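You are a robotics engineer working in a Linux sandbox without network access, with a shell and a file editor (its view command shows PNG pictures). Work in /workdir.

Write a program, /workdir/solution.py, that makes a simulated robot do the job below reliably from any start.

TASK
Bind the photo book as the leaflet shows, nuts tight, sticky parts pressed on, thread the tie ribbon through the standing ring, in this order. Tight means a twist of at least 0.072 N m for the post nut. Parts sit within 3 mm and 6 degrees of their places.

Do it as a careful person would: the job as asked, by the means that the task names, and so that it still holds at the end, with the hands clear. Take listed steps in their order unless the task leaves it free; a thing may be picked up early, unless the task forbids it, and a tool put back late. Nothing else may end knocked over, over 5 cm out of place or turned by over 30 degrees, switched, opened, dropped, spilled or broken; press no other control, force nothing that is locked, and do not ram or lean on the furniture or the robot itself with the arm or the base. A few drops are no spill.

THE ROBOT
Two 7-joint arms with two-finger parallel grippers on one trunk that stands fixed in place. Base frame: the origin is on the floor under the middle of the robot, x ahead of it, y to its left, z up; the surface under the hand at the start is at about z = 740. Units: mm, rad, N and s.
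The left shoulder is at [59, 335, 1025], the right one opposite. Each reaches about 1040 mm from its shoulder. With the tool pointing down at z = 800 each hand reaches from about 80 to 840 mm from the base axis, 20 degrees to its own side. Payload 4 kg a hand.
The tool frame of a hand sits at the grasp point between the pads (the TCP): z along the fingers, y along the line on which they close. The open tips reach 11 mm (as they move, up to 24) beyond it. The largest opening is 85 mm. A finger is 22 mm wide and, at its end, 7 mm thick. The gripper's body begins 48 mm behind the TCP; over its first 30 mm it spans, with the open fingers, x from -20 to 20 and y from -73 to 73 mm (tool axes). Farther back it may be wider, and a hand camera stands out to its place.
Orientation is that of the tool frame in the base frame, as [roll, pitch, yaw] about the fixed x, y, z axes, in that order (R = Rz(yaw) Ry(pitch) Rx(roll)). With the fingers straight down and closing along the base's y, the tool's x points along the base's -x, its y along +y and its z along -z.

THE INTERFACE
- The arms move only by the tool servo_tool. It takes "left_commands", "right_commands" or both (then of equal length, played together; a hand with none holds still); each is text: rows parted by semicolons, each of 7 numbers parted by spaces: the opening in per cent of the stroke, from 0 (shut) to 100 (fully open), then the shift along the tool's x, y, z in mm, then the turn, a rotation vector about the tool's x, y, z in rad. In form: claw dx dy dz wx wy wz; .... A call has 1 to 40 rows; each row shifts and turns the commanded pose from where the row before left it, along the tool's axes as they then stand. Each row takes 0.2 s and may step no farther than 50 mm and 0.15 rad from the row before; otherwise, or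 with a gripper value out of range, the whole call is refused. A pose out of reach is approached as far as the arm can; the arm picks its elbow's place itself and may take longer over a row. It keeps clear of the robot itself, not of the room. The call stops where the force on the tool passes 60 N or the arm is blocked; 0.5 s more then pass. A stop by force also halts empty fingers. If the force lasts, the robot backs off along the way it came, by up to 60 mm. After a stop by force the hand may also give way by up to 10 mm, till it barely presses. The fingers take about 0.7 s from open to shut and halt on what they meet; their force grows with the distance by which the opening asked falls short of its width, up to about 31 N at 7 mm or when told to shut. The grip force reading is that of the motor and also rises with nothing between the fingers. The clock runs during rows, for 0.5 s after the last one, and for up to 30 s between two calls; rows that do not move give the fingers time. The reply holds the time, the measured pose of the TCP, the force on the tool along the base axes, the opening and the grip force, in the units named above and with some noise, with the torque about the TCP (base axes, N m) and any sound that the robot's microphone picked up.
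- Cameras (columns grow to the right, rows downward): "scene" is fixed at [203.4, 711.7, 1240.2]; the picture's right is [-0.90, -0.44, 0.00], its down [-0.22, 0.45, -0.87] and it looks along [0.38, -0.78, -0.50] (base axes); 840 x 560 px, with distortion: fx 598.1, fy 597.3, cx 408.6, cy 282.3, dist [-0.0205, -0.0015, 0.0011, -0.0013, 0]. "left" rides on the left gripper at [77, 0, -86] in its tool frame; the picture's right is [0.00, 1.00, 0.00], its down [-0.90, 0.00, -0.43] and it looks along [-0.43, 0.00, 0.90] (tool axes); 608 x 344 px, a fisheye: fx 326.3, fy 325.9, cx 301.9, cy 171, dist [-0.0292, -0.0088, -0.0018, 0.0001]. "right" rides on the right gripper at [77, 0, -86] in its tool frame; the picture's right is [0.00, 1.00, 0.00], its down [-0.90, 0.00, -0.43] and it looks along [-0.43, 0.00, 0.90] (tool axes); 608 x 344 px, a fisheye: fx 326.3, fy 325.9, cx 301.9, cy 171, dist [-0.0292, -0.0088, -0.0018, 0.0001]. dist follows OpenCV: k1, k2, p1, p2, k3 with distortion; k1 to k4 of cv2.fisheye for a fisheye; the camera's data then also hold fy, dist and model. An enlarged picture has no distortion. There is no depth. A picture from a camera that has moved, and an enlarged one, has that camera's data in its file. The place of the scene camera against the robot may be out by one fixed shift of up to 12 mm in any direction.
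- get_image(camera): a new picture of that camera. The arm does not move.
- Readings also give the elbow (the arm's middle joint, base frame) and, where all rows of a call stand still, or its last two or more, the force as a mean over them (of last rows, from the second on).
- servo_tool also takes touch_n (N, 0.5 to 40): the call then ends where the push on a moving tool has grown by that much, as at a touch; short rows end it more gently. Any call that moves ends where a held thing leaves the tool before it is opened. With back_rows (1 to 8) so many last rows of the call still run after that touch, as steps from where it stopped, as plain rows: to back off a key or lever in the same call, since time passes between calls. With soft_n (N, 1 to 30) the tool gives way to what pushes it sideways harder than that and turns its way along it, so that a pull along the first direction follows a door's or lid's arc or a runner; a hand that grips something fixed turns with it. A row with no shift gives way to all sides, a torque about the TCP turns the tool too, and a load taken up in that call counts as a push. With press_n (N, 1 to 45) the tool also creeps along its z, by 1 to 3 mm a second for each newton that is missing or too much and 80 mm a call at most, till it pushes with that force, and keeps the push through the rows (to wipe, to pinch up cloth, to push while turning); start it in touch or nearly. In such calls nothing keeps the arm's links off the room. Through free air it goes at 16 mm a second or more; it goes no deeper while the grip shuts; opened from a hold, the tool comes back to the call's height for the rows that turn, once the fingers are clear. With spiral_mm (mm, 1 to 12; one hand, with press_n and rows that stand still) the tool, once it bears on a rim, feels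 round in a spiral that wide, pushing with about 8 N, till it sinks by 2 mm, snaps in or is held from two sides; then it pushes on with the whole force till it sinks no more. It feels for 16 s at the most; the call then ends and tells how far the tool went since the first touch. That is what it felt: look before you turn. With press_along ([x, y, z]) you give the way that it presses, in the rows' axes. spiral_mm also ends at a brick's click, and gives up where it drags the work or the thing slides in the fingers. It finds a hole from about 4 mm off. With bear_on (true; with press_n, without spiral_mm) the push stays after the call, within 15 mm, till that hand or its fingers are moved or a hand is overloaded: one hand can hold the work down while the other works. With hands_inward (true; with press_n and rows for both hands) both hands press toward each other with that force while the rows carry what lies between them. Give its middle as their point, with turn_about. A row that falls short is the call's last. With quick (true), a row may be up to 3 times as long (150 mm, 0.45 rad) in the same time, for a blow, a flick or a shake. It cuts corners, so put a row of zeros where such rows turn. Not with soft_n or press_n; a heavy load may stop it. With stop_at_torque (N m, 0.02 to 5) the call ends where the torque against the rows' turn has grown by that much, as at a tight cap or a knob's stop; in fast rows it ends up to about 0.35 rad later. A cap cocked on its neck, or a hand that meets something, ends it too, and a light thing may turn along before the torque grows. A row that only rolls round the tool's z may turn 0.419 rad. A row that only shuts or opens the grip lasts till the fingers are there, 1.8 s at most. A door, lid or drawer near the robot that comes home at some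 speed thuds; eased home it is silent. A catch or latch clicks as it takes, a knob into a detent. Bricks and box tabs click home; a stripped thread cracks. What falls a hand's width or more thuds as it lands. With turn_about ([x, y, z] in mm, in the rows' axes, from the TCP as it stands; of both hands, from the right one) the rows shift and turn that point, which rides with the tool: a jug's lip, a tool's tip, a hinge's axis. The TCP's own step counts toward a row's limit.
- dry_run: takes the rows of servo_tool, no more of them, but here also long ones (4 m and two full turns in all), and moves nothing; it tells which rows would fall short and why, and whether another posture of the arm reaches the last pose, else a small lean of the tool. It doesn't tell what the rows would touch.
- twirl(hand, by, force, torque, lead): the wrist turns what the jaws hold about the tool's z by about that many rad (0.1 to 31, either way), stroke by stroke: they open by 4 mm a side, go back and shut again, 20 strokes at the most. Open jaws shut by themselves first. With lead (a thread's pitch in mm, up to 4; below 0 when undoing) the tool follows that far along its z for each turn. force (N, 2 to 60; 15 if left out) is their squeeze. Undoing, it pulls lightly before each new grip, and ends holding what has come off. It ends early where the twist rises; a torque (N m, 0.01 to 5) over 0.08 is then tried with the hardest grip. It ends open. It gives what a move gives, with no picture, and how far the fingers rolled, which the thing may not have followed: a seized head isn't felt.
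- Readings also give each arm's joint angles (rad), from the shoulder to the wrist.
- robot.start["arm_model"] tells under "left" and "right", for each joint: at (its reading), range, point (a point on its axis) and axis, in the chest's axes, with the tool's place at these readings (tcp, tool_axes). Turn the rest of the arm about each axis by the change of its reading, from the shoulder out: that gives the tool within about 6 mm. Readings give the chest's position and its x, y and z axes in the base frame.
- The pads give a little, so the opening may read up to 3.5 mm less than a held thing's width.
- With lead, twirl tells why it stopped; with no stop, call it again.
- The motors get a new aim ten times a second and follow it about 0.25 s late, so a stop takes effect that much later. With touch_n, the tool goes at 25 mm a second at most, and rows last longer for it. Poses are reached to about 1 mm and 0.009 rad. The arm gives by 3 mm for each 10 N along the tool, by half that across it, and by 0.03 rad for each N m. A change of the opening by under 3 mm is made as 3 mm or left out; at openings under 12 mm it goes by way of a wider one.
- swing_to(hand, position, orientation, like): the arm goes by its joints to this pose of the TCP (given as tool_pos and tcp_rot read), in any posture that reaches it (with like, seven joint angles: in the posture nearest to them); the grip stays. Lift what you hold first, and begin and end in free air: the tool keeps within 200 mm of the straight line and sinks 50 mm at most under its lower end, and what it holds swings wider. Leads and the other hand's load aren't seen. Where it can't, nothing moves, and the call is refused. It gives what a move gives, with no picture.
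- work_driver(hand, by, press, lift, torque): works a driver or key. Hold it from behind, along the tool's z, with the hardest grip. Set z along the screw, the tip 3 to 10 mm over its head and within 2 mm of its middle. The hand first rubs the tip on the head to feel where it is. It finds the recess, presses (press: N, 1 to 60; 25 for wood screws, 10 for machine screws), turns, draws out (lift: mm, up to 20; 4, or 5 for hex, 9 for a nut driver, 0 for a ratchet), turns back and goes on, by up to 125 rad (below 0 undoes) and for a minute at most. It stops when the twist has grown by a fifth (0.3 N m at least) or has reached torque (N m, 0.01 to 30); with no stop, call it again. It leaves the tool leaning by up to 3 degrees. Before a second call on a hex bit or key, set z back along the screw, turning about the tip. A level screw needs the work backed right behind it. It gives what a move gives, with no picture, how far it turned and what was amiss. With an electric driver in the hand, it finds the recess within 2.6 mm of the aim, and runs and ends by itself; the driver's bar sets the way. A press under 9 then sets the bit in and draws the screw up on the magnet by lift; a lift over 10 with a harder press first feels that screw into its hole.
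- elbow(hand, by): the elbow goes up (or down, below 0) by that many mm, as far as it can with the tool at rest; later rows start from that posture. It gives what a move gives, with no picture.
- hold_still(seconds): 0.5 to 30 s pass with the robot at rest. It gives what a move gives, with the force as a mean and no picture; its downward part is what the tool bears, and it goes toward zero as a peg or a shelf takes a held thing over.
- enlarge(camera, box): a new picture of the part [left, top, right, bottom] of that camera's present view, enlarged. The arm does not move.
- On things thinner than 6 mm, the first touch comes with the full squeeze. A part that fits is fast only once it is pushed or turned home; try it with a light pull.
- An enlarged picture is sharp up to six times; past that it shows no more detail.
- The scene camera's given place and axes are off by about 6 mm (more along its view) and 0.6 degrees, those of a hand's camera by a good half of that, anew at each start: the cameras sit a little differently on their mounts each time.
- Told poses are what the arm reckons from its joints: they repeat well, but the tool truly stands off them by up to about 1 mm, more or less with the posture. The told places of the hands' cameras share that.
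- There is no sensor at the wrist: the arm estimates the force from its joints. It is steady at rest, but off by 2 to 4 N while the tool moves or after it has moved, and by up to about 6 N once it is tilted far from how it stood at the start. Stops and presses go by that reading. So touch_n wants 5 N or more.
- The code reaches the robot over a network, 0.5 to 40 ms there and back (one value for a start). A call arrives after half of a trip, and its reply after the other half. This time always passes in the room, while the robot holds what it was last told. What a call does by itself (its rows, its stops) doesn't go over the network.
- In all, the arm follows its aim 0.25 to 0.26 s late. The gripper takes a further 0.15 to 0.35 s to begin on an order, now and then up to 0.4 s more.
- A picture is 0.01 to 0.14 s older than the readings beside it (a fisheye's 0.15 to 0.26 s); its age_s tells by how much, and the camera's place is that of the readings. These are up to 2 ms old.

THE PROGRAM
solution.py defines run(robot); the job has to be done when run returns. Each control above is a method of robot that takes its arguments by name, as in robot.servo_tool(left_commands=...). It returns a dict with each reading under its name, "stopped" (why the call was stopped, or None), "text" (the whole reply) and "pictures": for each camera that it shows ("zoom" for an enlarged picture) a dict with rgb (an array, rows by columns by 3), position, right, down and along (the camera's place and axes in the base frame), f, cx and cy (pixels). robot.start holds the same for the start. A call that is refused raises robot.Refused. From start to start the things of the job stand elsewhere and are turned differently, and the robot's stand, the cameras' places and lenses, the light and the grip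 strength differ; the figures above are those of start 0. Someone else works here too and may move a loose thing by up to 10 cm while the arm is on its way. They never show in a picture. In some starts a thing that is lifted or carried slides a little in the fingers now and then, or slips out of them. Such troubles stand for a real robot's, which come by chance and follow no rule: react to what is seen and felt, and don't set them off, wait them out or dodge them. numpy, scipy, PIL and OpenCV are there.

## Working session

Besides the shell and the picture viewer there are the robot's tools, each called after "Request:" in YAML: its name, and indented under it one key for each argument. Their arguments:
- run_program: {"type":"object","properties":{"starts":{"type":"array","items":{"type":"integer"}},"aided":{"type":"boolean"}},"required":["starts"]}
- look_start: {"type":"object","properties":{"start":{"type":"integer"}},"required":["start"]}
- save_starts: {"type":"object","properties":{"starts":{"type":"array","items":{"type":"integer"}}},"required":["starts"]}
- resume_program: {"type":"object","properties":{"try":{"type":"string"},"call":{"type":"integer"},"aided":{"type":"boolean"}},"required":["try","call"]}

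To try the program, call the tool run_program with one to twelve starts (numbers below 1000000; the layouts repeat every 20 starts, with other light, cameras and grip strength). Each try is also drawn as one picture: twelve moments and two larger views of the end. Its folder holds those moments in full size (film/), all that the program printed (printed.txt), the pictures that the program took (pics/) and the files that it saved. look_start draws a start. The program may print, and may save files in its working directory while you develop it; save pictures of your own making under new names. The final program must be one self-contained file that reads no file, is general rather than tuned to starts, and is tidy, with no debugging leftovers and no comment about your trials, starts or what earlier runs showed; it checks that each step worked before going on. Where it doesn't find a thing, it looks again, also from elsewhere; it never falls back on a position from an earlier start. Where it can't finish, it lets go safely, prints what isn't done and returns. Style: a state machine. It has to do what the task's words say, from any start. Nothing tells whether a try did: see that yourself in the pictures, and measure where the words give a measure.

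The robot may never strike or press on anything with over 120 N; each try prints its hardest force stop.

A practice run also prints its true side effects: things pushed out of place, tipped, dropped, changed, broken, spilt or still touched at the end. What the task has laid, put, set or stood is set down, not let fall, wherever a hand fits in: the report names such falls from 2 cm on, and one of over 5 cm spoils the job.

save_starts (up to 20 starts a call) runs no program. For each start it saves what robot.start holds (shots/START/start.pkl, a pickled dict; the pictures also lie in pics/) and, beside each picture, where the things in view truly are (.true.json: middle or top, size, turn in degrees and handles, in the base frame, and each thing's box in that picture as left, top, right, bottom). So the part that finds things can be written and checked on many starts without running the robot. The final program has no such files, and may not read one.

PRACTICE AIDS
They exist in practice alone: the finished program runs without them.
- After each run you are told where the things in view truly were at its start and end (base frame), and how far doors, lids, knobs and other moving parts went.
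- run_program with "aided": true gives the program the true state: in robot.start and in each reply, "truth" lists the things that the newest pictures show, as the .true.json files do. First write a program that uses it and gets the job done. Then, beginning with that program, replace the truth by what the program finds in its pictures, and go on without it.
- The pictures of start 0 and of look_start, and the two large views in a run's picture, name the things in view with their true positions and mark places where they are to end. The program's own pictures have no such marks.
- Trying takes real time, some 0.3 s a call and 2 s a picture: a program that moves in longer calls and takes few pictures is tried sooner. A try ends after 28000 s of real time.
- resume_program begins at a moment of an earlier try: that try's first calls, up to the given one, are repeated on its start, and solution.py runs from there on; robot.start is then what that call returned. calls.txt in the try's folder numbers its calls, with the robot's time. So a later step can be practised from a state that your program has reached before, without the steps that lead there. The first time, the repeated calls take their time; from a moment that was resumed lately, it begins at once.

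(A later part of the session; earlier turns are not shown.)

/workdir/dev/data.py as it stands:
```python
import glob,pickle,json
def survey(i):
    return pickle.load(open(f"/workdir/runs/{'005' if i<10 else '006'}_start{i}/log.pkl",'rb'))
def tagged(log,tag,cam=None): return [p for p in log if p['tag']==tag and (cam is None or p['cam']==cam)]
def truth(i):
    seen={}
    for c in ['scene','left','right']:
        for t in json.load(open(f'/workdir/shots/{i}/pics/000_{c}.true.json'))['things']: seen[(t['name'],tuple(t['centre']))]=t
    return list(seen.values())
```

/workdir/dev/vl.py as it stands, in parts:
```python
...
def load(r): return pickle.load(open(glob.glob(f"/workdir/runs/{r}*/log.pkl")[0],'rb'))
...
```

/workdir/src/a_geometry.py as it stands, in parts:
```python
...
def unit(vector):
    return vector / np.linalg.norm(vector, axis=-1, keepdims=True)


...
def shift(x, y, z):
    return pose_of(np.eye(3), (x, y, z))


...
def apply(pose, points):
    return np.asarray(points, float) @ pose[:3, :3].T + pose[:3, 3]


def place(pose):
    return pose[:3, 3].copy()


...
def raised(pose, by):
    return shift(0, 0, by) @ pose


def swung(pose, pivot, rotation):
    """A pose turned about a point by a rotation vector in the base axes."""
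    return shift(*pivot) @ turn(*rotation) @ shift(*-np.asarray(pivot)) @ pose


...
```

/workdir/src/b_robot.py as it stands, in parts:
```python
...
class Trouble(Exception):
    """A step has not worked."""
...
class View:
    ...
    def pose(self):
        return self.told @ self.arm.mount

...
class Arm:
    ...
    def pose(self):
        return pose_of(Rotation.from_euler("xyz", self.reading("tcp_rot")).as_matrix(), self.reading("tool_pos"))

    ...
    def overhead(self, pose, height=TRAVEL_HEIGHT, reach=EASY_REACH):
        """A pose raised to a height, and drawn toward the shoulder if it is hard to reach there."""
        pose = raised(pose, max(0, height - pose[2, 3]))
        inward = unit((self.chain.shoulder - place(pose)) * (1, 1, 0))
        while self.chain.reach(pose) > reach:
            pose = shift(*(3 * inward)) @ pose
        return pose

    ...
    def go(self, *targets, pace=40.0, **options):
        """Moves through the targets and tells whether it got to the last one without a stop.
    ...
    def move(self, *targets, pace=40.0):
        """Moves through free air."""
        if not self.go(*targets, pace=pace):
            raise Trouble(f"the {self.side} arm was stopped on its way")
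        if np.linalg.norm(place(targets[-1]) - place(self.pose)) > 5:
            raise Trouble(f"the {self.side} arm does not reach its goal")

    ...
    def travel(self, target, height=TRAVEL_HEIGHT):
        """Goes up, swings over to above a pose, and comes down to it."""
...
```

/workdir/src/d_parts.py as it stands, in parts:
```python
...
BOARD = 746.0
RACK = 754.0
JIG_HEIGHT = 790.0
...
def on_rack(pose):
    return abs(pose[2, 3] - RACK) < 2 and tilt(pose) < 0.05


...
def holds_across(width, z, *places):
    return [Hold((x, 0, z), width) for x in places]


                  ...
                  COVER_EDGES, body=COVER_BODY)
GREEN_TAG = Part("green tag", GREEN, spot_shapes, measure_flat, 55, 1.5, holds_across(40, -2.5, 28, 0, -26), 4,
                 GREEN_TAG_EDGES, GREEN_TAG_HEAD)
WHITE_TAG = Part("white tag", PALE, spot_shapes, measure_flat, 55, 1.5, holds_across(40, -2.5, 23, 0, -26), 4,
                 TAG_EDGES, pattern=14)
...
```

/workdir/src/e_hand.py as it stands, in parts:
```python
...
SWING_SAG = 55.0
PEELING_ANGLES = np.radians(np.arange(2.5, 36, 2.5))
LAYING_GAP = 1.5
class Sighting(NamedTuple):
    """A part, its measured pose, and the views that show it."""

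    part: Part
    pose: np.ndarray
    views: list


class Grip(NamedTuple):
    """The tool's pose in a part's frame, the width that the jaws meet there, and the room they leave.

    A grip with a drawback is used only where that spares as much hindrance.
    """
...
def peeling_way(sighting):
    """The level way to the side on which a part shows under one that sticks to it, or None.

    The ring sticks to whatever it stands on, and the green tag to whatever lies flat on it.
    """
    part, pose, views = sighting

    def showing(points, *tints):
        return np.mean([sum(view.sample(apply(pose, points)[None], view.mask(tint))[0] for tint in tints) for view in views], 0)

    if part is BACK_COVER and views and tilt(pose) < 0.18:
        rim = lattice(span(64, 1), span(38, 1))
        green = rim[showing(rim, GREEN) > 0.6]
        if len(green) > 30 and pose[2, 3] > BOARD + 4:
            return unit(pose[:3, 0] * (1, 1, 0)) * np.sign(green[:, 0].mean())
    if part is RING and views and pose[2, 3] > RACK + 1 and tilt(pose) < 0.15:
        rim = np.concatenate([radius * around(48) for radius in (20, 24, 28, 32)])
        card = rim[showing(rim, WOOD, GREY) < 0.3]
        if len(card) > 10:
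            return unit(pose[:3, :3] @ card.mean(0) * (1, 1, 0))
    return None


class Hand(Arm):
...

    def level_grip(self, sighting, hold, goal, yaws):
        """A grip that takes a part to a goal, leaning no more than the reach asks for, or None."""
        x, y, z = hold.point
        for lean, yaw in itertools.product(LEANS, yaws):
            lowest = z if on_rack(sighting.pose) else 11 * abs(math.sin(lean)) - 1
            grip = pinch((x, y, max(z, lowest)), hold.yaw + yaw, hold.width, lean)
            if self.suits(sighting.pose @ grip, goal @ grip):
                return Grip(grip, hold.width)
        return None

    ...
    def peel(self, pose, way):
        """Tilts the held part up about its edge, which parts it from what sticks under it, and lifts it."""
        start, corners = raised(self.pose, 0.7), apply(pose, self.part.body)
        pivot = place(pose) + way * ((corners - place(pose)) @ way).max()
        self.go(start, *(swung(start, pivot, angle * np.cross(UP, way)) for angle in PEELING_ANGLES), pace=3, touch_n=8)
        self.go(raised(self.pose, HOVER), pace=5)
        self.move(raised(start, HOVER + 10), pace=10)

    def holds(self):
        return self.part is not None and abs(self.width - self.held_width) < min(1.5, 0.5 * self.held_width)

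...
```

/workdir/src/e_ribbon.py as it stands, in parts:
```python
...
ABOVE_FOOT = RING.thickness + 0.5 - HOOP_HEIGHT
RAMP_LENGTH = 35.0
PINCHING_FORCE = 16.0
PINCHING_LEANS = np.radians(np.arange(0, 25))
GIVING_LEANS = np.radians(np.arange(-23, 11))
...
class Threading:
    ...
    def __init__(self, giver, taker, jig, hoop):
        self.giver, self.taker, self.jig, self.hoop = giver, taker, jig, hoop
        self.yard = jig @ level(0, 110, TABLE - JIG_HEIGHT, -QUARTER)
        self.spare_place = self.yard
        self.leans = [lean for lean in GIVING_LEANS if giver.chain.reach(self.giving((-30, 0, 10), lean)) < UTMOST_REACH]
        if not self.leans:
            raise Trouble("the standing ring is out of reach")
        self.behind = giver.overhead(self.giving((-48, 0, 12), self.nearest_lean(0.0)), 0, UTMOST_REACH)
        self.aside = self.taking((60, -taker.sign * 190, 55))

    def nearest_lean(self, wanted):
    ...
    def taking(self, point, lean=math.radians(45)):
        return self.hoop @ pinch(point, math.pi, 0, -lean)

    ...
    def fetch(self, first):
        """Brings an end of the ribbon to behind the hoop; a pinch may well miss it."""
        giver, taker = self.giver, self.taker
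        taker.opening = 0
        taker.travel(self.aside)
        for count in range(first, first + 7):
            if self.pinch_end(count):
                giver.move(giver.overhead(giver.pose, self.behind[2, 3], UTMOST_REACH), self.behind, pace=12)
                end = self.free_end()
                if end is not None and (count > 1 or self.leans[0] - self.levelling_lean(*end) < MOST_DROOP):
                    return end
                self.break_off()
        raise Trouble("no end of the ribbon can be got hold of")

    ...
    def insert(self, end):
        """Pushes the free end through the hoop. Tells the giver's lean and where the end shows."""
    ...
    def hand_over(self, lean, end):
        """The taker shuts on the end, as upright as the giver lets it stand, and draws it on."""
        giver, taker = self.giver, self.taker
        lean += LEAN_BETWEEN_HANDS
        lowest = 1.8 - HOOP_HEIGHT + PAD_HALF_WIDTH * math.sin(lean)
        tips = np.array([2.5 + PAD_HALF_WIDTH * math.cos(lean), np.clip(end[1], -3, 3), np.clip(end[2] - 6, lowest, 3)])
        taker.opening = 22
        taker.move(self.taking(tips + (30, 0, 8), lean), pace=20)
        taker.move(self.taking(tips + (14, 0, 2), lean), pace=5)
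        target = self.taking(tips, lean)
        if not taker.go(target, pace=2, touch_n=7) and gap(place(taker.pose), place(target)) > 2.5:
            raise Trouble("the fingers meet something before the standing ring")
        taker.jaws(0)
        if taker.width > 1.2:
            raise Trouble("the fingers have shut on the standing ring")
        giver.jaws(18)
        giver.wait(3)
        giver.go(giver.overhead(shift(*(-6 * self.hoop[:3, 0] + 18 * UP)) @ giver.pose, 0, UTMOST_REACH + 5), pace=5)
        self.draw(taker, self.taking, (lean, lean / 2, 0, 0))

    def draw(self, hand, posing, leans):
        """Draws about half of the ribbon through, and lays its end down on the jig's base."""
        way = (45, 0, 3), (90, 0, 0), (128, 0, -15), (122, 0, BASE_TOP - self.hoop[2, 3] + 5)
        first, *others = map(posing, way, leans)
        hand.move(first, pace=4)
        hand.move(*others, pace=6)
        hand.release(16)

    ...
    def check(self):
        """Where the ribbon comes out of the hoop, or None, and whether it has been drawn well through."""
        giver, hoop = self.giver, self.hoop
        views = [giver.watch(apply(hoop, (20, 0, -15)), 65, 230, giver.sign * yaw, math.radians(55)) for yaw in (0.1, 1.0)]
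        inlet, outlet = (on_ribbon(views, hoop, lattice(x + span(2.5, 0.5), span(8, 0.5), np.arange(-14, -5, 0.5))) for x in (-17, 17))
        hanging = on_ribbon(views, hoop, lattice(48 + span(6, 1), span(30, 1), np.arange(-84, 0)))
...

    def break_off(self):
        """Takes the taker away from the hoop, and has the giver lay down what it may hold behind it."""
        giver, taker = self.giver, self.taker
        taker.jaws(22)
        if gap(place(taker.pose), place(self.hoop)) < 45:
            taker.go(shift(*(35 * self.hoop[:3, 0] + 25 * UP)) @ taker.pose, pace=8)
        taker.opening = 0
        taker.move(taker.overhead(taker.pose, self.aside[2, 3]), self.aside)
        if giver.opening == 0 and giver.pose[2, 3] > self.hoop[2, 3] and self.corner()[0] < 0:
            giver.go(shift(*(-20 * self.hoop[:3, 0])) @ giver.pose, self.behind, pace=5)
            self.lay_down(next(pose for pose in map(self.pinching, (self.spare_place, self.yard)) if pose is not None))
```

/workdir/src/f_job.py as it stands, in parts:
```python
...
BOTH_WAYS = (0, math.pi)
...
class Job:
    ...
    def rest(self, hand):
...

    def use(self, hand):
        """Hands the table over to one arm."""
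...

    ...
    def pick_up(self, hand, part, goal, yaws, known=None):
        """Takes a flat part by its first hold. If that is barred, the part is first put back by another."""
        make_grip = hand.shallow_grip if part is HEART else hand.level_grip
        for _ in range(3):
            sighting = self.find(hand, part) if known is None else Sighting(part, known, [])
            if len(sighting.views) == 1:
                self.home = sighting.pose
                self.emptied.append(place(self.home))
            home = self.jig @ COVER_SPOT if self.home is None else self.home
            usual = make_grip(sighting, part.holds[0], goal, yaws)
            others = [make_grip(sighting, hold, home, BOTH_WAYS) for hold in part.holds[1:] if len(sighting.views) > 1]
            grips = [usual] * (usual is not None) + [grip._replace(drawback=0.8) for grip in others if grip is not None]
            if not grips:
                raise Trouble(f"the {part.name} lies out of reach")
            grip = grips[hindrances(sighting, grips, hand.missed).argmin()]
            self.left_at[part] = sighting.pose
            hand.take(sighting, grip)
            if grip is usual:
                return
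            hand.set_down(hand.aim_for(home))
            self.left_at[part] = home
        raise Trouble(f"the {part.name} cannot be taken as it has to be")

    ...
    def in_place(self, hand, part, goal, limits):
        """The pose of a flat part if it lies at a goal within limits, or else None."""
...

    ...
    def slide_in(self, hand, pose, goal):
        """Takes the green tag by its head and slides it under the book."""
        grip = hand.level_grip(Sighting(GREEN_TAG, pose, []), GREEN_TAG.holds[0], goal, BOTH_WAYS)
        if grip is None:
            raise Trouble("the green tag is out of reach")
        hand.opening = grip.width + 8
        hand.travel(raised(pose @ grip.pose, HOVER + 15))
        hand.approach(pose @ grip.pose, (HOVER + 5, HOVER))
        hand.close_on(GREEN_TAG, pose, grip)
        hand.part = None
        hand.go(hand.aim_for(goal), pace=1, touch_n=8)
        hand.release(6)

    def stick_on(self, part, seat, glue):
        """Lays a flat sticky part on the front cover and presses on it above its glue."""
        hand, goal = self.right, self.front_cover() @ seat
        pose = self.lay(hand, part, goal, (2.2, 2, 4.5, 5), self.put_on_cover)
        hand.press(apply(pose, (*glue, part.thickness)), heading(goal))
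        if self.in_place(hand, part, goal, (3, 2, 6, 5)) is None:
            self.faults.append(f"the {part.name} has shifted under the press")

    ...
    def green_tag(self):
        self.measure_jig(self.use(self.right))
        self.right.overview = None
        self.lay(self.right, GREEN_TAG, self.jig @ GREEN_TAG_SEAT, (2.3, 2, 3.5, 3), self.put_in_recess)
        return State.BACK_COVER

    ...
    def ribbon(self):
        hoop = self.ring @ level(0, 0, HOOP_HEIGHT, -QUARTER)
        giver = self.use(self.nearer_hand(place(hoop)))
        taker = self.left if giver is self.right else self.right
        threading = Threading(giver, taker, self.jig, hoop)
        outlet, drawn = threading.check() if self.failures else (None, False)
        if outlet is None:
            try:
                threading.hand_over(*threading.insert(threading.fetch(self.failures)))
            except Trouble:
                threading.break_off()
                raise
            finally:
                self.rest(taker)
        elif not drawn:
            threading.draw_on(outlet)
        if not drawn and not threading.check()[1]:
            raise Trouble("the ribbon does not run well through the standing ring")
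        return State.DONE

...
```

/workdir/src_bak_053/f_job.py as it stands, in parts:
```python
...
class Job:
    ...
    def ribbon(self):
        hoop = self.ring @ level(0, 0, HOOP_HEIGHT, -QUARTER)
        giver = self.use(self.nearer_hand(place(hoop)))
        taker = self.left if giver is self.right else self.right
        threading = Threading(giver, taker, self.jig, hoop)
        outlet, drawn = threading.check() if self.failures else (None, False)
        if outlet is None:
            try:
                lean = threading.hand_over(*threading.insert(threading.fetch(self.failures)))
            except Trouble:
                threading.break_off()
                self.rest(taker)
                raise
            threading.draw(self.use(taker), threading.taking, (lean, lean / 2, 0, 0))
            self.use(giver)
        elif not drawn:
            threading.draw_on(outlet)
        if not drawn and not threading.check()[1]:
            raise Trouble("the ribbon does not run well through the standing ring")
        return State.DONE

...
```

View /workdir/tmp/a.png

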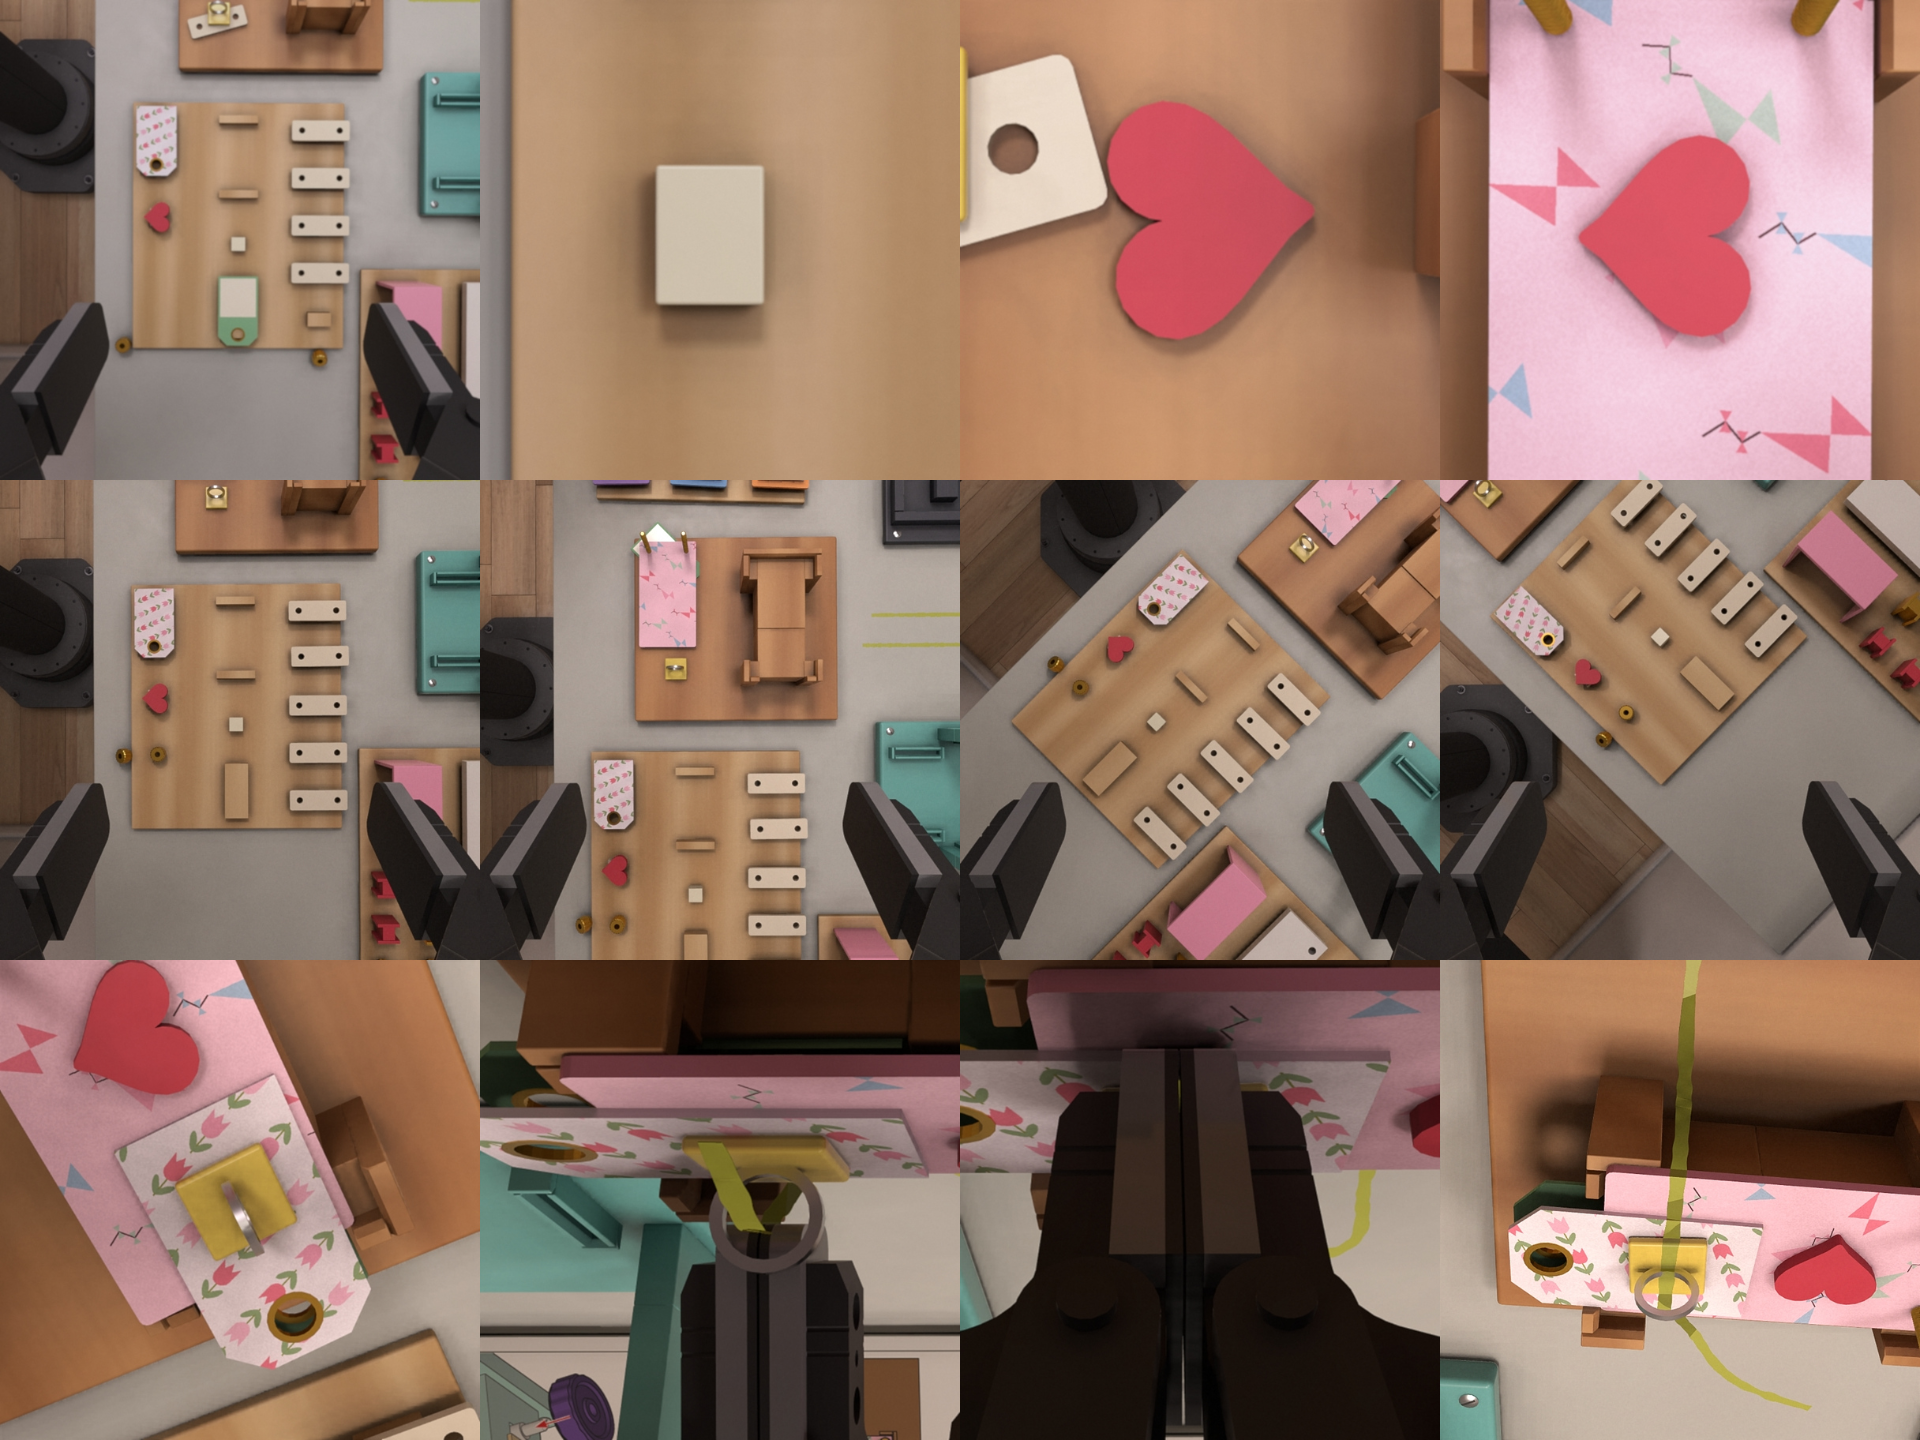

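```bash
cd /workdir && sed -n '/8 HEART/,/RIBBON/p' runs/054_start33/out.txt | cut -c1-200; for s in 48 45 46 42 49 40 72; do echo "# $s"; sed -n '/ HEART/,/RIBBON/p' runs/054_start$s/out.txt | grep "off \|push right\|body\|==" | cut -c1-130; done
```

```text
== 8 HEART call 263 t 441.2 pic 42 laid 0 fail 0 00:07:46
    fit [42] inspect/find 0.96 [ 369.9 -192.7  754.2] rpy [  0.    0.  -90.2] | moved [-0.1  0.3  2.2] rpy [ 0.   0.  -0.8]
    fit [43] confirm/take 1.00 [ 369.9 -192.9  754.2] rpy [  0.   -0.  -90.7] | moved [0.1 0.  0. ] rpy [-0.  -0.  -0.6]
    jaws right t 456.6 00:07:58 [ 370.4 -192.9  777.7] F [0.8, 0.7, 0.9] w 25.5 g 17.5
    jaws right t 470.6 00:08:08 [536.8  66.6 818.9] F [-0.7, 0.3, 2.8] w 31.5 g 0.0
    fit [44] measure_laid/in_place 0.98 [536.7  66.7 793.6] rpy [  0.    0.  -90.6] | moved [-0.4 -0.1 -0.3] rpy [ 0.   0.  -1.9]
    off [-0.4  0.9 -0.3] rpy [ 0.   0.  -0.4]
    STOP play/go/lower/push touch [539.0, 66.6, 820.8] [-0.6, 0.0, 0.7]
    push right t 498.9 00:08:32 [539.1  66.7 820.8] F [-1.3, 0.9, 2.4] w 0.0 g 20.4
    fit [45] measure_laid/in_place 0.95 [532.3  66.9 795.5] rpy [  0.1  -0.1 -91.2] | moved [-0.5  0.5  1.6] rpy [ 0.1 -0.1 -1. ]
    off [-0.5 -3.5  1.6] rpy [ 0.1 -0.1 -1. ]
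== 9 WHITE_TAG call 310 t 504.4 pic 46 laid 0 fail 0 00:08:39
    fit [46] inspect/find 0.87 [ 369.7 -115.5  755.2] rpy [  0.   -0.  -90.2] | moved [ 0.2 -0.1  3.2] rpy [ 0.  -0.   0.9]
    fit [47, 48, 49] measure_flat/inspect 0.78 [ 369.7 -115.3  755.2] rpy [ -1.2  -0.  -90.3] | moved [0.2 0.3 0.2] rpy [-1.2 -0.   0.8]
    hind [47, 48, 49] best 0 [-0.   0.8  0.8] 3.4s
    fit [50] confirm/take 0.90 [ 370.  -115.2  755.1] rpy [ -1.2  -0.  -90.2] | moved [-0.1  0.2  0. ] rpy [ 0.  -0.   0.1]
    jaws right t 561.9 00:09:55 [ 370.4 -138.3  775.9] F [-0.4, -0.8, 1.1] w 40.0 g 16.8
    fit [51] regauge/put_on_cover 0.84 [536.1  10.9 810.3] rpy [  0.5   0.4 -90.3] | moved [-0.1  0.3  0.3] rpy [0.2 0.1 0. ]
    fit [51] regauge/put_on_cover 0.84 [536.1  10.9 810.3] rpy [  0.5   0.4 -90.3] | moved [-0.1  0.3  0.3] rpy [0.2 0.1 0. ]
    STOP play/go/lower/lay_loosely touch [535.6, -12.9, 820.9] [0.7, -0.4, 1.8]
    jaws right t 574.8 00:10:16 [535.6 -12.9 821. ] F [0.7, -0.3, 0.9] w 46.0 g 0.0
    fit [52] measure_laid/in_place 0.76 [536.1   9.8 795.7] rpy [ -0.9  -0.7 -91.1] | moved [-0.4 -0.5  1.7] rpy [-0.9 -0.7  0.6]
    off [0.6 0.6 1.7] rpy [-0.9 -0.7 -0.9]
    STOP play/go/lower/push touch [537.2, 23.1, 821.7] [0.3, -0.8, 2.0]
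    push right t 604.2 00:10:36 [536.4  22.3 821.7] F [3.1, 0.3, 3.3] w 0.0 g 21.8
    fit [53] measure_laid/in_place 0.78 [535.5   9.2 795.6] rpy [ -0.8  -0.7 -91.1] | moved [ 0.1 -0.   1.7] rpy [-0.8 -0.7  0.5]
    off [ 1.1 -0.   1.7] rpy [-0.8 -0.7 -0.9]
== 10 RING call 374 t 609.7 pic 54 laid 0 fail 0 00:10:40
    jaws right t 622.7 00:10:49 [432.   13.5 782. ] F [0.1, -0.3, 1.1] w 2.1 g 24.6
    STOP play/go/lower/lay_loosely touch [535.5, 22.2, 828.7] [-0.1, 1.0, 1.0]
    jaws right t 639.7 00:11:08 [535.5  22.2 828.9] F [-0.2, 1.1, 0.0] w 12.0 g 0.1
    STOP play/go/lower/push touch [535.6, 22.4, 826.0] [-1.4, 0.8, 0.7]
    push right t 655.1 00:11:19 [535.9  22.  826. ] F [-0.9, -1.0, 1.4] w 12.0 g 0.1
    body [55, 56, 57] measure_ring/inspect 0.79 [535.6  21.1 798.6] rpy [-0.3 13.8 -0.1] tilt 14 0.4s
    off [ 0.2 -0.   0. ] rpy [0.  0.  0.2]
== 11 RIBBON call 421 t 690.6 pic 58 laid 0 fail 0 00:11:45
# 48
== 8 HEART call 263 t 440.6 pic 42 laid 0 fail 0 00:08:37
    off [-0.9  0.5 -1.2] rpy [-0.1  0.  -1.1]
    push right t 502.8 00:10:02 [685.6  66.2 821.8] F [-0.2, -1.4, 1.4] w 0.0 g 34.4
    off [-1.2  1.  -1.4] rpy [-0.1  0.1 -0.9]
== 9 WHITE_TAG call 312 t 508.5 pic 46 laid 0 fail 0 00:10:10
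    off [-0.5  0.  -1. ] rpy [ 0.  -0.4 -0.1]
    push right t 569.4 00:10:59 [684.5  24.2 819.3] F [-1.3, -0.8, 1.7] w 0.0 g 23.5
    off [-0.4  0.4 -1. ] rpy [-0.  -0.4 -0.1]
== 10 RING call 362 t 575.0 pic 51 laid 0 fail 0 00:11:03
    push right t 623.8 00:11:52 [685.3  21.8 822.4] F [0.4, -1.0, 0.9] w 11.9 g 0.0
    body [52, 53, 54] measure_ring/inspect 0.84 [686.6  21.3 794.7] rpy [ 3.7  1.  89.8] tilt 4 0.4s
    off [0.7 1.5 0. ] rpy [0.  0.  0.2]
== 11 RIBBON call 410 t 659.8 pic 55 laid 0 fail 0 00:12:12
# 45
== 8 HEART call 261 t 477.0 pic 42 laid 0 fail 0 00:09:01
    off [-0.7 -0.2 -0.9] rpy [ 0.  -0.  -0.3]
    push right t 536.4 00:10:16 [638.  -83.5 821.2] F [-0.4, 3.9, 3.0] w 0.0 g 11.9
    off [-0.8 -3.8  1.4] rpy [ 0.   0.  -1.6]
== 9 WHITE_TAG call 308 t 542.0 pic 46 laid 0 fail 0 00:10:21
    off [-0.4  0.1  2. ] rpy [-0.8 -0.6 -0. ]
    push right t 601.8 00:11:07 [ 636.6 -126.9  822.6] F [-1.0, 2.8, 1.0] w 0.0 g 11.9
    off [-0.4 -0.   1.8] rpy [-0.8 -0.6  0.3]
== 10 RING call 357 t 607.4 pic 51 laid 0 fail 0 00:11:12
    push right t 653.8 00:11:56 [ 636.4 -128.6  826.8] F [2.6, -0.2, 2.0] w 11.5 g 0.1
    body [52, 53, 54] measure_ring/inspect 0.64 [ 635.8 -129.9  798.4] rpy [ 4.7 15.2  2.8] tilt 16 0.3s
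    off [ 0.6 -0.4  0. ] rpy [0.  0.  1.4]
== 11 RIBBON call 404 t 689.6 pic 55 laid 0 fail 0 00:12:17
# 46
== 8 HEART call 265 t 451.3 pic 42 laid 0 fail 0 00:08:18
    off [-0.2 -0.4 -0.6] rpy [ 0.   0.  -0.2]
    push right t 507.1 00:09:34 [537.4 -34.7 821.1] F [0.3, 0.0, 0.9] w 0.0 g 30.9
    off [-0.2 -0.  -0.7] rpy [-0.   0.  -0.2]
== 9 WHITE_TAG call 311 t 512.5 pic 46 laid 0 fail 0 00:09:42
    off [-0.5  0.  -0.1] rpy [-0.  -0.8 -0. ]
    push right t 567.1 00:10:39 [536.2 -77.2 818.5] F [-0.3, 0.9, 1.1] w 0.0 g 30.7
    off [-0.7 -0.  -0.1] rpy [-0.1 -0.7 -0. ]
== 10 RING call 358 t 572.8 pic 51 laid 0 fail 0 00:10:43
    push right t 620.3 00:11:24 [536.5 -79.5 821.8] F [0.7, 0.4, 1.3] w 11.9 g 0.2
    body [52, 53, 54] measure_ring/inspect 0.75 [536.3 -79.4 794.8] rpy [ 5.5 -0.5 91.2] tilt 6 0.3s
    off [-0.5  0.2  0. ] rpy [0. 0. 1.]
== 11 RIBBON call 404 t 655.5 pic 55 laid 0 fail 0 00:11:47
# 42
== 8 HEART call 260 t 423.0 pic 42 laid 0 fail 0 00:07:58
    off [-0.8 -1.1 -0.9] rpy [-0.  -0.   0.1]
    push right t 482.6 00:08:54 [685.4 -32.2 821.8] F [-0.1, 1.5, 1.4] w 0.0 g 25.6
    off [-0.8 -1.  -0.6] rpy [-0.  -0.   0.3]
== 9 WHITE_TAG call 308 t 488.3 pic 46 laid 0 fail 0 00:09:09
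    off [-0.1 -0.1 -0. ] rpy [ 0.1 -0.6  0.3]
    push right t 547.6 00:10:24 [684.6 -75.6 819.1] F [0.3, 1.8, 0.8] w 0.0 g 26.1
    off [-0.2  0.4 -0.1] rpy [ 0.  -0.6  0.4]
== 10 RING call 357 t 553.4 pic 51 laid 0 fail 0 00:10:28
    push right t 601.2 00:11:11 [684.5 -77.2 822.4] F [0.1, 0.9, 1.0] w 12.0 g 0.1
    body [52, 53, 54] measure_ring/inspect 0.75 [685.9 -77.8 795.7] rpy [-0.   5.3  1.6] tilt 5 0.4s
    off [0.1 1.2 0. ] rpy [0.  0.  1.2]
== 11 RIBBON call 405 t 637.2 pic 55 laid 0 fail 0 00:11:32
# 49
== 8 HEART call 261 t 443.7 pic 42 laid 0 fail 0 00:08:21
    off [ 0.2 -0.3 -0.2] rpy [ 0.1 -0.   0. ]
    push right t 502.6 00:09:40 [587.  -34.6 820.5] F [-1.6, -0.5, -0.3] w 0.0 g 32.9
    off [ 0.1 -0.2 -0.1] rpy [0.  0.  0.1]
== 9 WHITE_TAG call 308 t 508.2 pic 46 laid 0 fail 0 00:09:48
    off [ 0.4 -0.4  0.6] rpy [-0.1 -0.9 -0.1]
    push right t 565.4 00:10:45 [584.7 -77.5 817.8] F [-2.0, -0.9, 0.4] w 0.0 g 34.3
    off [ 0.3 -0.   0.4] rpy [-0.1 -0.8 -0. ]
== 10 RING call 355 t 571.0 pic 51 laid 0 fail 0 00:10:49
    push right t 616.0 00:11:29 [584.6 -80.6 821.3] F [-1.3, 0.5, 0.5] w 12.0 g 0.1
    body [52, 53, 54] measure_ring/inspect 0.81 [585.6 -79.5 794.7] rpy [  -0.    -4.8 -179.4] tilt 5 0.5s
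    off [0.1 0.8 0. ] rpy [0.  0.  0.7]
== 11 RIBBON call 401 t 651.8 pic 55 laid 0 fail 0 00:11:55
# 40
== 10 HEART call 320 t 589.6 pic 54 laid 0 fail 0 00:10:21
    off [-0.3  1.3 -0.5] rpy [-0.   0.  -0.1]
    push right t 648.3 00:11:04 [539.5 -33.2 820.8] F [0.8, 0.1, 3.8] w 0.0 g 14.5
    off [-0.5  1.4 -0.7] rpy [-0.   0.  -0.1]
== 11 WHITE_TAG call 366 t 654.1 pic 58 laid 0 fail 0 00:11:08
    off [-0.5  0.2 -0.1] rpy [ 0.1 -0.3 -0. ]
    push right t 710.9 00:11:59 [536.8 -76.2 818.3] F [-0.3, -1.9, 3.5] w 0.0 g 14.4
    off [-0.6  0.4 -0.4] rpy [ 0.1 -0.5 -0. ]
== 12 RING call 413 t 716.5 pic 63 laid 0 fail 0 00:12:03
    push right t 765.5 00:12:43 [535.7 -78.5 821.9] F [0.3, -1.4, 4.1] w 12.1 g 0.1
    body [64, 65, 66] measure_ring/inspect 0.74 [536.1 -78.9 795. ] rpy [-0.   4.8  0.6] tilt 5 0.3s
    off [ 0.1 -0.2  0. ] rpy [0.  0.  0.3]
== 13 RIBBON call 459 t 801.3 pic 67 laid 0 fail 0 00:13:03
# 72
== 13 HEART call 462 t 900.3 pic 78 laid 0 fail 0 00:13:25
    off [ 0.8 -0.8  0.5] rpy [ 0.1 -0.   0.2]
    push right t 961.6 00:14:13 [487.  -33.4 820.6] F [0.9, 0.3, 2.0] w 0.0 g 16.8
    off [ 0.7 -0.8  0.6] rpy [ 0.1 -0.   0.2]
== 14 WHITE_TAG call 511 t 967.2 pic 83 laid 0 fail 0 00:14:17
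    off [1.4 0.6 1.5] rpy [ 0.1 -0.4  0. ]
    push right t 1072.8 00:15:36 [486.6 -77.  818. ] F [2.3, 1.1, 0.8] w 0.0 g 16.9
    off [1.2 0.5 1.5] rpy [ 0.2 -0.5  0.1]
== 15 RING call 577 t 1078.4 pic 92 laid 0 fail 0 00:15:39
    push right t 1122.9 00:16:19 [486.1 -77.7 821.7] F [0.9, 0.4, 1.3] w 12.1 g 0.1
    body [93, 94, 95] measure_ring/inspect 0.90 [486.4 -78.4 795. ] rpy [ 2.7 -1.5 90.2] tilt 3 0.4s
    off [0.8 0.5 0. ] rpy [ 0.   0.  -0.3]
== 16 RIBBON call 623 t 1158.7 pic 96 laid 0 fail 0 00:16:43
```

```bash
cd /workdir && python - <<'P'
exec(open('/workdir/dev/lib.py').read())
import pickle
ims=[]
for r,ids in (('054_start33',(44,45,52,55)),('054_start45',(44,45,49,52))):
    L=pickle.load(open(f'runs/{r}/log.pkl','rb'))
    ims.append(np.hstack([cv2.resize(cv2.imdecode(L[i]['jpg'],1),(480,480)) for i in ids]))
cv2.imwrite('tmp/a.png',np.vstack(ims))
P
sed -n '285,312p' runs/054_start33/calls.txt | cut -c1-260
```

```text
285 472.6 s servo_tool
286 474.2 s servo_tool
287 475.9 s servo_tool
288 476.9 s servo_tool
289 476.9 s enlarge
290 477.8 s servo_tool
291 479.8 s servo_tool
292 481.1 s servo_tool
293 482.0 s servo_tool
294 482.9 s servo_tool
295 484.0 s servo_tool
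296 486.5 s servo_tool
297 487.6 s servo_tool
298 488.7 s servo_tool
299 489.8 s servo_tool
300 490.9 s servo_tool
301 492.0 s servo_tool
302 493.1 s servo_tool
303 494.2 s servo_tool
304 496.8 s servo_tool
305 498.9 s servo_tool
306 500.6 s servo_tool
307 501.7 s servo_tool
308 503.5 s servo_tool
309 504.4 s servo_tool
310 504.4 s enlarge
311 506.0 s servo_tool
312 508.5 s servo_tool
```

View /workdir/tmp/a.png

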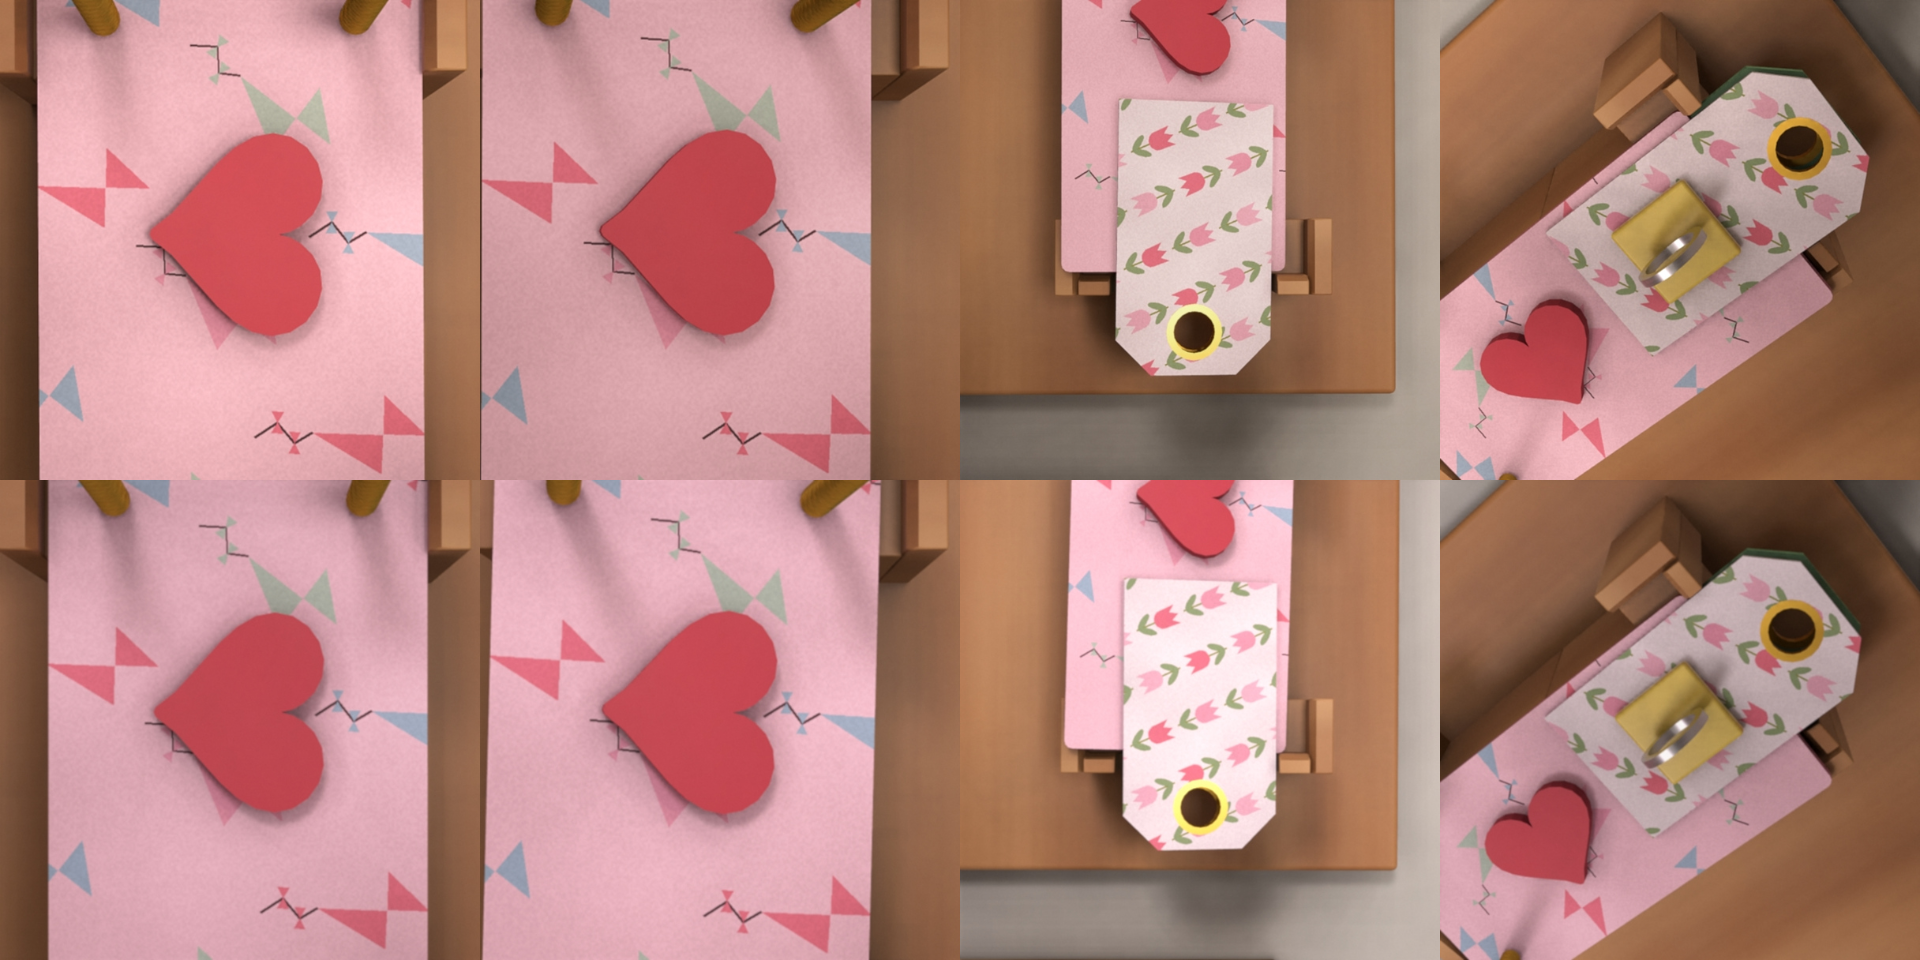

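```bash
cd /workdir && cp -r src src_bak_054 && python - <<'P'
def sub(f, a, b):
    s=open(f).read(); assert s.count(a)==1, (f, a, s.count(a)); open(f,'w').write(s.replace(a,b))
R,H,J,D='src/e_ribbon.py','src/e_hand.py','src/f_job.py','src/d_parts.py'
sub(R,'''        """The taker shuts on the end, as upright as the giver lets it stand, and draws it on."""''',
      '''        """The taker shuts on the end, as upright as the giver lets it stand. Tells the taker's lean."""''')
sub(R,'''        self.draw(taker, self.taking, (lean, lean / 2, 0, 0))
''','''        self.step_aside(giver)
        return lean

    def step_aside(self, hand):
        """Takes a hand from the hoop to its own side at the height it has, as the other arm may be over it."""
        way = max(0, SIDE_STEP + hand.sign * (self.hoop[1, 3] - hand.pose[1, 3]))
        hand.go(shift(0, hand.sign * way, 0) @ hand.pose, pace=20)
''')
sub(R,'''        taker.move(taker.overhead(taker.pose, self.aside[2, 3]), self.aside)
''','''        self.step_aside(taker)
''')
sub(R,'''        self.aside = self.taking((60, -taker.sign * 190, 55))
''','')
sub(R,'''        taker.travel(self.aside)
''','''        taker.travel(self.taking((60, -taker.sign * SIDE_STEP, 55)))
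''')
sub(R,'''RAMP_LENGTH = 35.0
''','''RAMP_LENGTH = 35.0
SIDE_STEP = 190.0
''')
sub(J,'''                threading.hand_over(*threading.insert(threading.fetch(self.failures)))
            except Trouble:
                threading.break_off()
                raise
            finally:
                self.rest(taker)
''','''                lean = threading.hand_over(*threading.insert(threading.fetch(self.failures)))
            except Trouble:
                threading.break_off()
                raise
            threading.draw(self.use(taker), threading.taking, (lean, lean / 2, 0, 0))
            self.use(giver)
''')
sub(J,'''        outlet, drawn = threading.check() if self.failures else (None, False)
''','''        outlet, drawn = None, False
        if self.failures:
            threading.step_aside(taker)
            self.rest(taker)
            outlet, drawn = threading.check()
''')
# tags: deeper grip
sub(D,"holds_across(40, -2.5, 28, 0, -26)","holds_across(40, -4, 28, 0, -26)")
sub(D,"holds_across(40, -2.5, 23, 0, -26)","holds_across(40, -4, 23, 0, -26)")
sub(H,'''            lowest = z if on_rack(sighting.pose) else 11 * abs(math.sin(lean)) - 1
''','''            lowest = 11 * abs(math.sin(lean)) - (RACK - BOARD - 0.8 if on_rack(sighting.pose) or overhanging else 1)
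''')
sub(H,'''    def level_grip(self, sighting, hold, goal, yaws):''','''    def level_grip(self, sighting, hold, goal, yaws, overhanging=False):''')
sub(J,'''GREEN_TAG.holds[0], goal, BOTH_WAYS)
        if grip is None:
            raise Trouble("the green tag is out of reach")''','''GREEN_TAG.holds[0], goal, BOTH_WAYS, True)
        if grip is None:
            raise Trouble("the green tag is out of reach")''')
P
grep -n "on_rack" src/*.py
```

```text
src/d_parts.py:159:def on_rack(pose):
src/e_hand.py:126:            if share > 0.87 and on_rack(pose) and not thorough:
src/e_hand.py:139:            lowest = 11 * abs(math.sin(lean)) - (RACK - BOARD - 0.8 if on_rack(sighting.pose) or overhanging else 1)
```

```bash
cd /workdir && python - <<'P'
def sub(f, a, b):
    s=open(f).read(); assert s.count(a)==1, (f, a, s.count(a)); open(f,'w').write(s.replace(a,b))
R,H,J,D='src/e_ribbon.py','src/e_hand.py','src/f_job.py','src/d_parts.py'
sub(H,"if on_rack(sighting.pose) or overhanging else 1)","if sighting.lies_free else 1)")
sub(H,"goal, yaws, overhanging=False):","goal, yaws):")
sub(J,"goal, BOTH_WAYS, True)\n        if grip is None:\n            raise Trouble(\"the green","goal, BOTH_WAYS)\n        if grip is None:\n            raise Trouble(\"the green")
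sub(H,'''    pose: np.ndarray
    views: list
''','''    pose: np.ndarray
    views: list

    @property
    def lies_free(self):
        """Whether there is room under the part's edges: on its stand, or for a tag's head, out of the jig."""
        return on_rack(self.pose) or (self.part in (GREEN_TAG, WHITE_TAG) and self.pose[2, 3] > JIG_HEIGHT - 4)
''')
sub(J,'''            if len(sighting.views) == 1:
                self.home = sighting.pose
                self.emptied.append(place(self.home))
''','''            if on_rack(sighting.pose) and sighting.views and self.home is None:
                self.home = sighting.pose
                self.emptied.append(place(self.home))
''')
sub(J,'''            others = [make_grip(sighting, hold, home, BOTH_WAYS) for hold in part.holds[1:] if len(sighting.views) > 1]
''','''            hemmed_in = len(sighting.views) > 1 and (self.failures > 2 or not sighting.lies_free)
            others = [make_grip(sighting, hold, home, BOTH_WAYS) for hold in part.holds[1:] if hemmed_in]
''')
sub(J,"(2.3, 2, 3.5, 3), self.put_in_recess","(2.3, 3, 3.5, 3.3), self.put_in_recess")
sub(J,"(2.2, 2, 4.5, 5), self.put_on_cover","(2.4, 2.7, 4.5, 5), self.put_on_cover")
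sub(J,'''        if self.in_place(hand, part, goal, (3, 2, 6, 5)) is None:
            self.faults''','''        if self.in_place(hand, part, goal, (2.9, 3, 5.8, 5)) is None:
            if self.failures < 2:
                raise Trouble(f"the {part.name} has shifted under the press")
            self.faults''')
# peel
sub(H,"np.arange(2.5, 36, 2.5)","np.arange(2.5, 46, 2.5)")
sub(H,"        start, corners = raised(self.pose, 0.7), apply(pose, self.part.body)","        start, corners = self.pose, apply(pose, self.part.body)")
sub(H,"        self.go(start, *(swung(start","        self.go(*(swung(start")
sub(H,'''            return unit(pose[:3, :3] @ card.mean(0) * (1, 1, 0))
''','''            along = np.linalg.svd(card)[2][0]
            return unit(pose[:3, :3] @ along * (1, 1, 0)) * math.copysign(1, along @ card.mean(0))
''')
P
sed -n '/def pick_up/,/def stands_at/p' src/f_job.py; cat dev/lib.py | head -60
python - <<'P'
exec(open('/workdir/dev/lib.py').read())
P
```

```text
    def pick_up(self, hand, part, goal, yaws, known=None):
        """Takes a flat part by its first hold. If that is barred, the part is first put back by another."""
        make_grip = hand.shallow_grip if part is HEART else hand.level_grip
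        for _ in range(3):
            sighting = self.find(hand, part) if known is None else Sighting(part, known, [])
            if on_rack(sighting.pose) and sighting.views and self.home is None:
                self.home = sighting.pose
                self.emptied.append(place(self.home))
            home = self.jig @ COVER_SPOT if self.home is None else self.home
            usual = make_grip(sighting, part.holds[0], goal, yaws)
            hemmed_in = len(sighting.views) > 1 and (self.failures > 2 or not sighting.lies_free)
            others = [make_grip(sighting, hold, home, BOTH_WAYS) for hold in part.holds[1:] if hemmed_in]
            grips = [usual] * (usual is not None) + [grip._replace(drawback=0.8) for grip in others if grip is not None]
            if not grips:
                raise Trouble(f"the {part.name} lies out of reach")
            grip = grips[hindrances(sighting, grips, hand.missed).argmin()]
            self.left_at[part] = sighting.pose
            hand.take(sighting, grip)
            if grip is usual:
                return
            hand.set_down(hand.aim_for(home))
            self.left_at[part] = home
        raise Trouble(f"the {part.name} cannot be taken as it has to be")

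    def stands_at(self, pose, spot):
import sys,os,pickle,glob,time; sys.path.insert(0,'/workdir/dev')
for f in sorted(glob.glob('/workdir/src/*.py')): exec(compile(open(f).read(),f,'exec'))
from data import *; from view import sheet
np.set_printoptions(precision=2,suppress=True,linewidth=200)
def draw(view,items,scale=1):
    im=np.ascontiguousarray(np.clip(view.rgb,0,255).astype(np.uint8))
    if scale!=1: im=cv2.resize(im,None,fx=scale,fy=scale,interpolation=cv2.INTER_CUBIC)
    for pts,col in items:
        for u in view.project(np.array(pts).reshape(-1,3)):
            if np.all(np.abs(u)<5000): cv2.circle(im,tuple(int(round(x*8)) for x in (u+0.5)*scale-0.5),8,col,-1,cv2.LINE_AA,3)
    return im
def ortho(v,plane,half,step,grid=10):
    im=v.sample(grid_on(plane,half,step)); im=np.ascontiguousarray(im.transpose(1,0,2)[::-1].clip(0,255).astype(np.uint8))
    if grid:
        for k in np.arange(-(half//grid)*grid,half,grid):
            for l in np.arange(-(half//grid)*grid,half,grid):
                cv2.drawMarker(im,(int(round((k+half)/step)),im.shape[0]-1-int(round((l+half)/step))),(0,0,255) if k or l else (0,255,0),cv2.MARKER_CROSS,7)
    return im
class FakeLink:
    def __init__(s,i=5): s.readings=pickle.load(open(f'/workdir/shots/{i}/start.pkl','rb'))
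_FL=FakeLink()
def arms(i):
    M=pickle.load(open('/workdir/tmp/mounts.pkl','rb')); out={}
    for h in ('left','right'):
        a=Arm(_FL,h); a.mount,a.zoom=M[i,h]; out[h]=a
    return out
def views(i,tag,h):
    a=arms(i)[h]; T={t['name']:t for t in truth(i)}
    C=np.array(T['blue photo page']['centre'])+[0,65,0] if h=='left' else np.array(T['heart sticker']['centre'])+[83,-20,0]
    a.grey=table_grey([View(p,a,C,190) for p in tagged(survey(i),'cal',h)]); return [View(p,a,C,190) for p in tagged(survey(i),tag,h)]
from vm import runlog
def lv(p):
    a=Arm(_FL,p['cam']); a.mount,a.zoom=p['mount'],p['zoom']; a.grey=p.get('grey',a.grey); v=View(p,a,p['point'],p.get('radius',50)); v.width=p['width']; v.tool=p.get('tool'); return v
def show(p): return "%s rpy %s" % (place(p), np.degrees(Rotation.from_matrix(p[:3, :3]).as_euler("xyz")))
```

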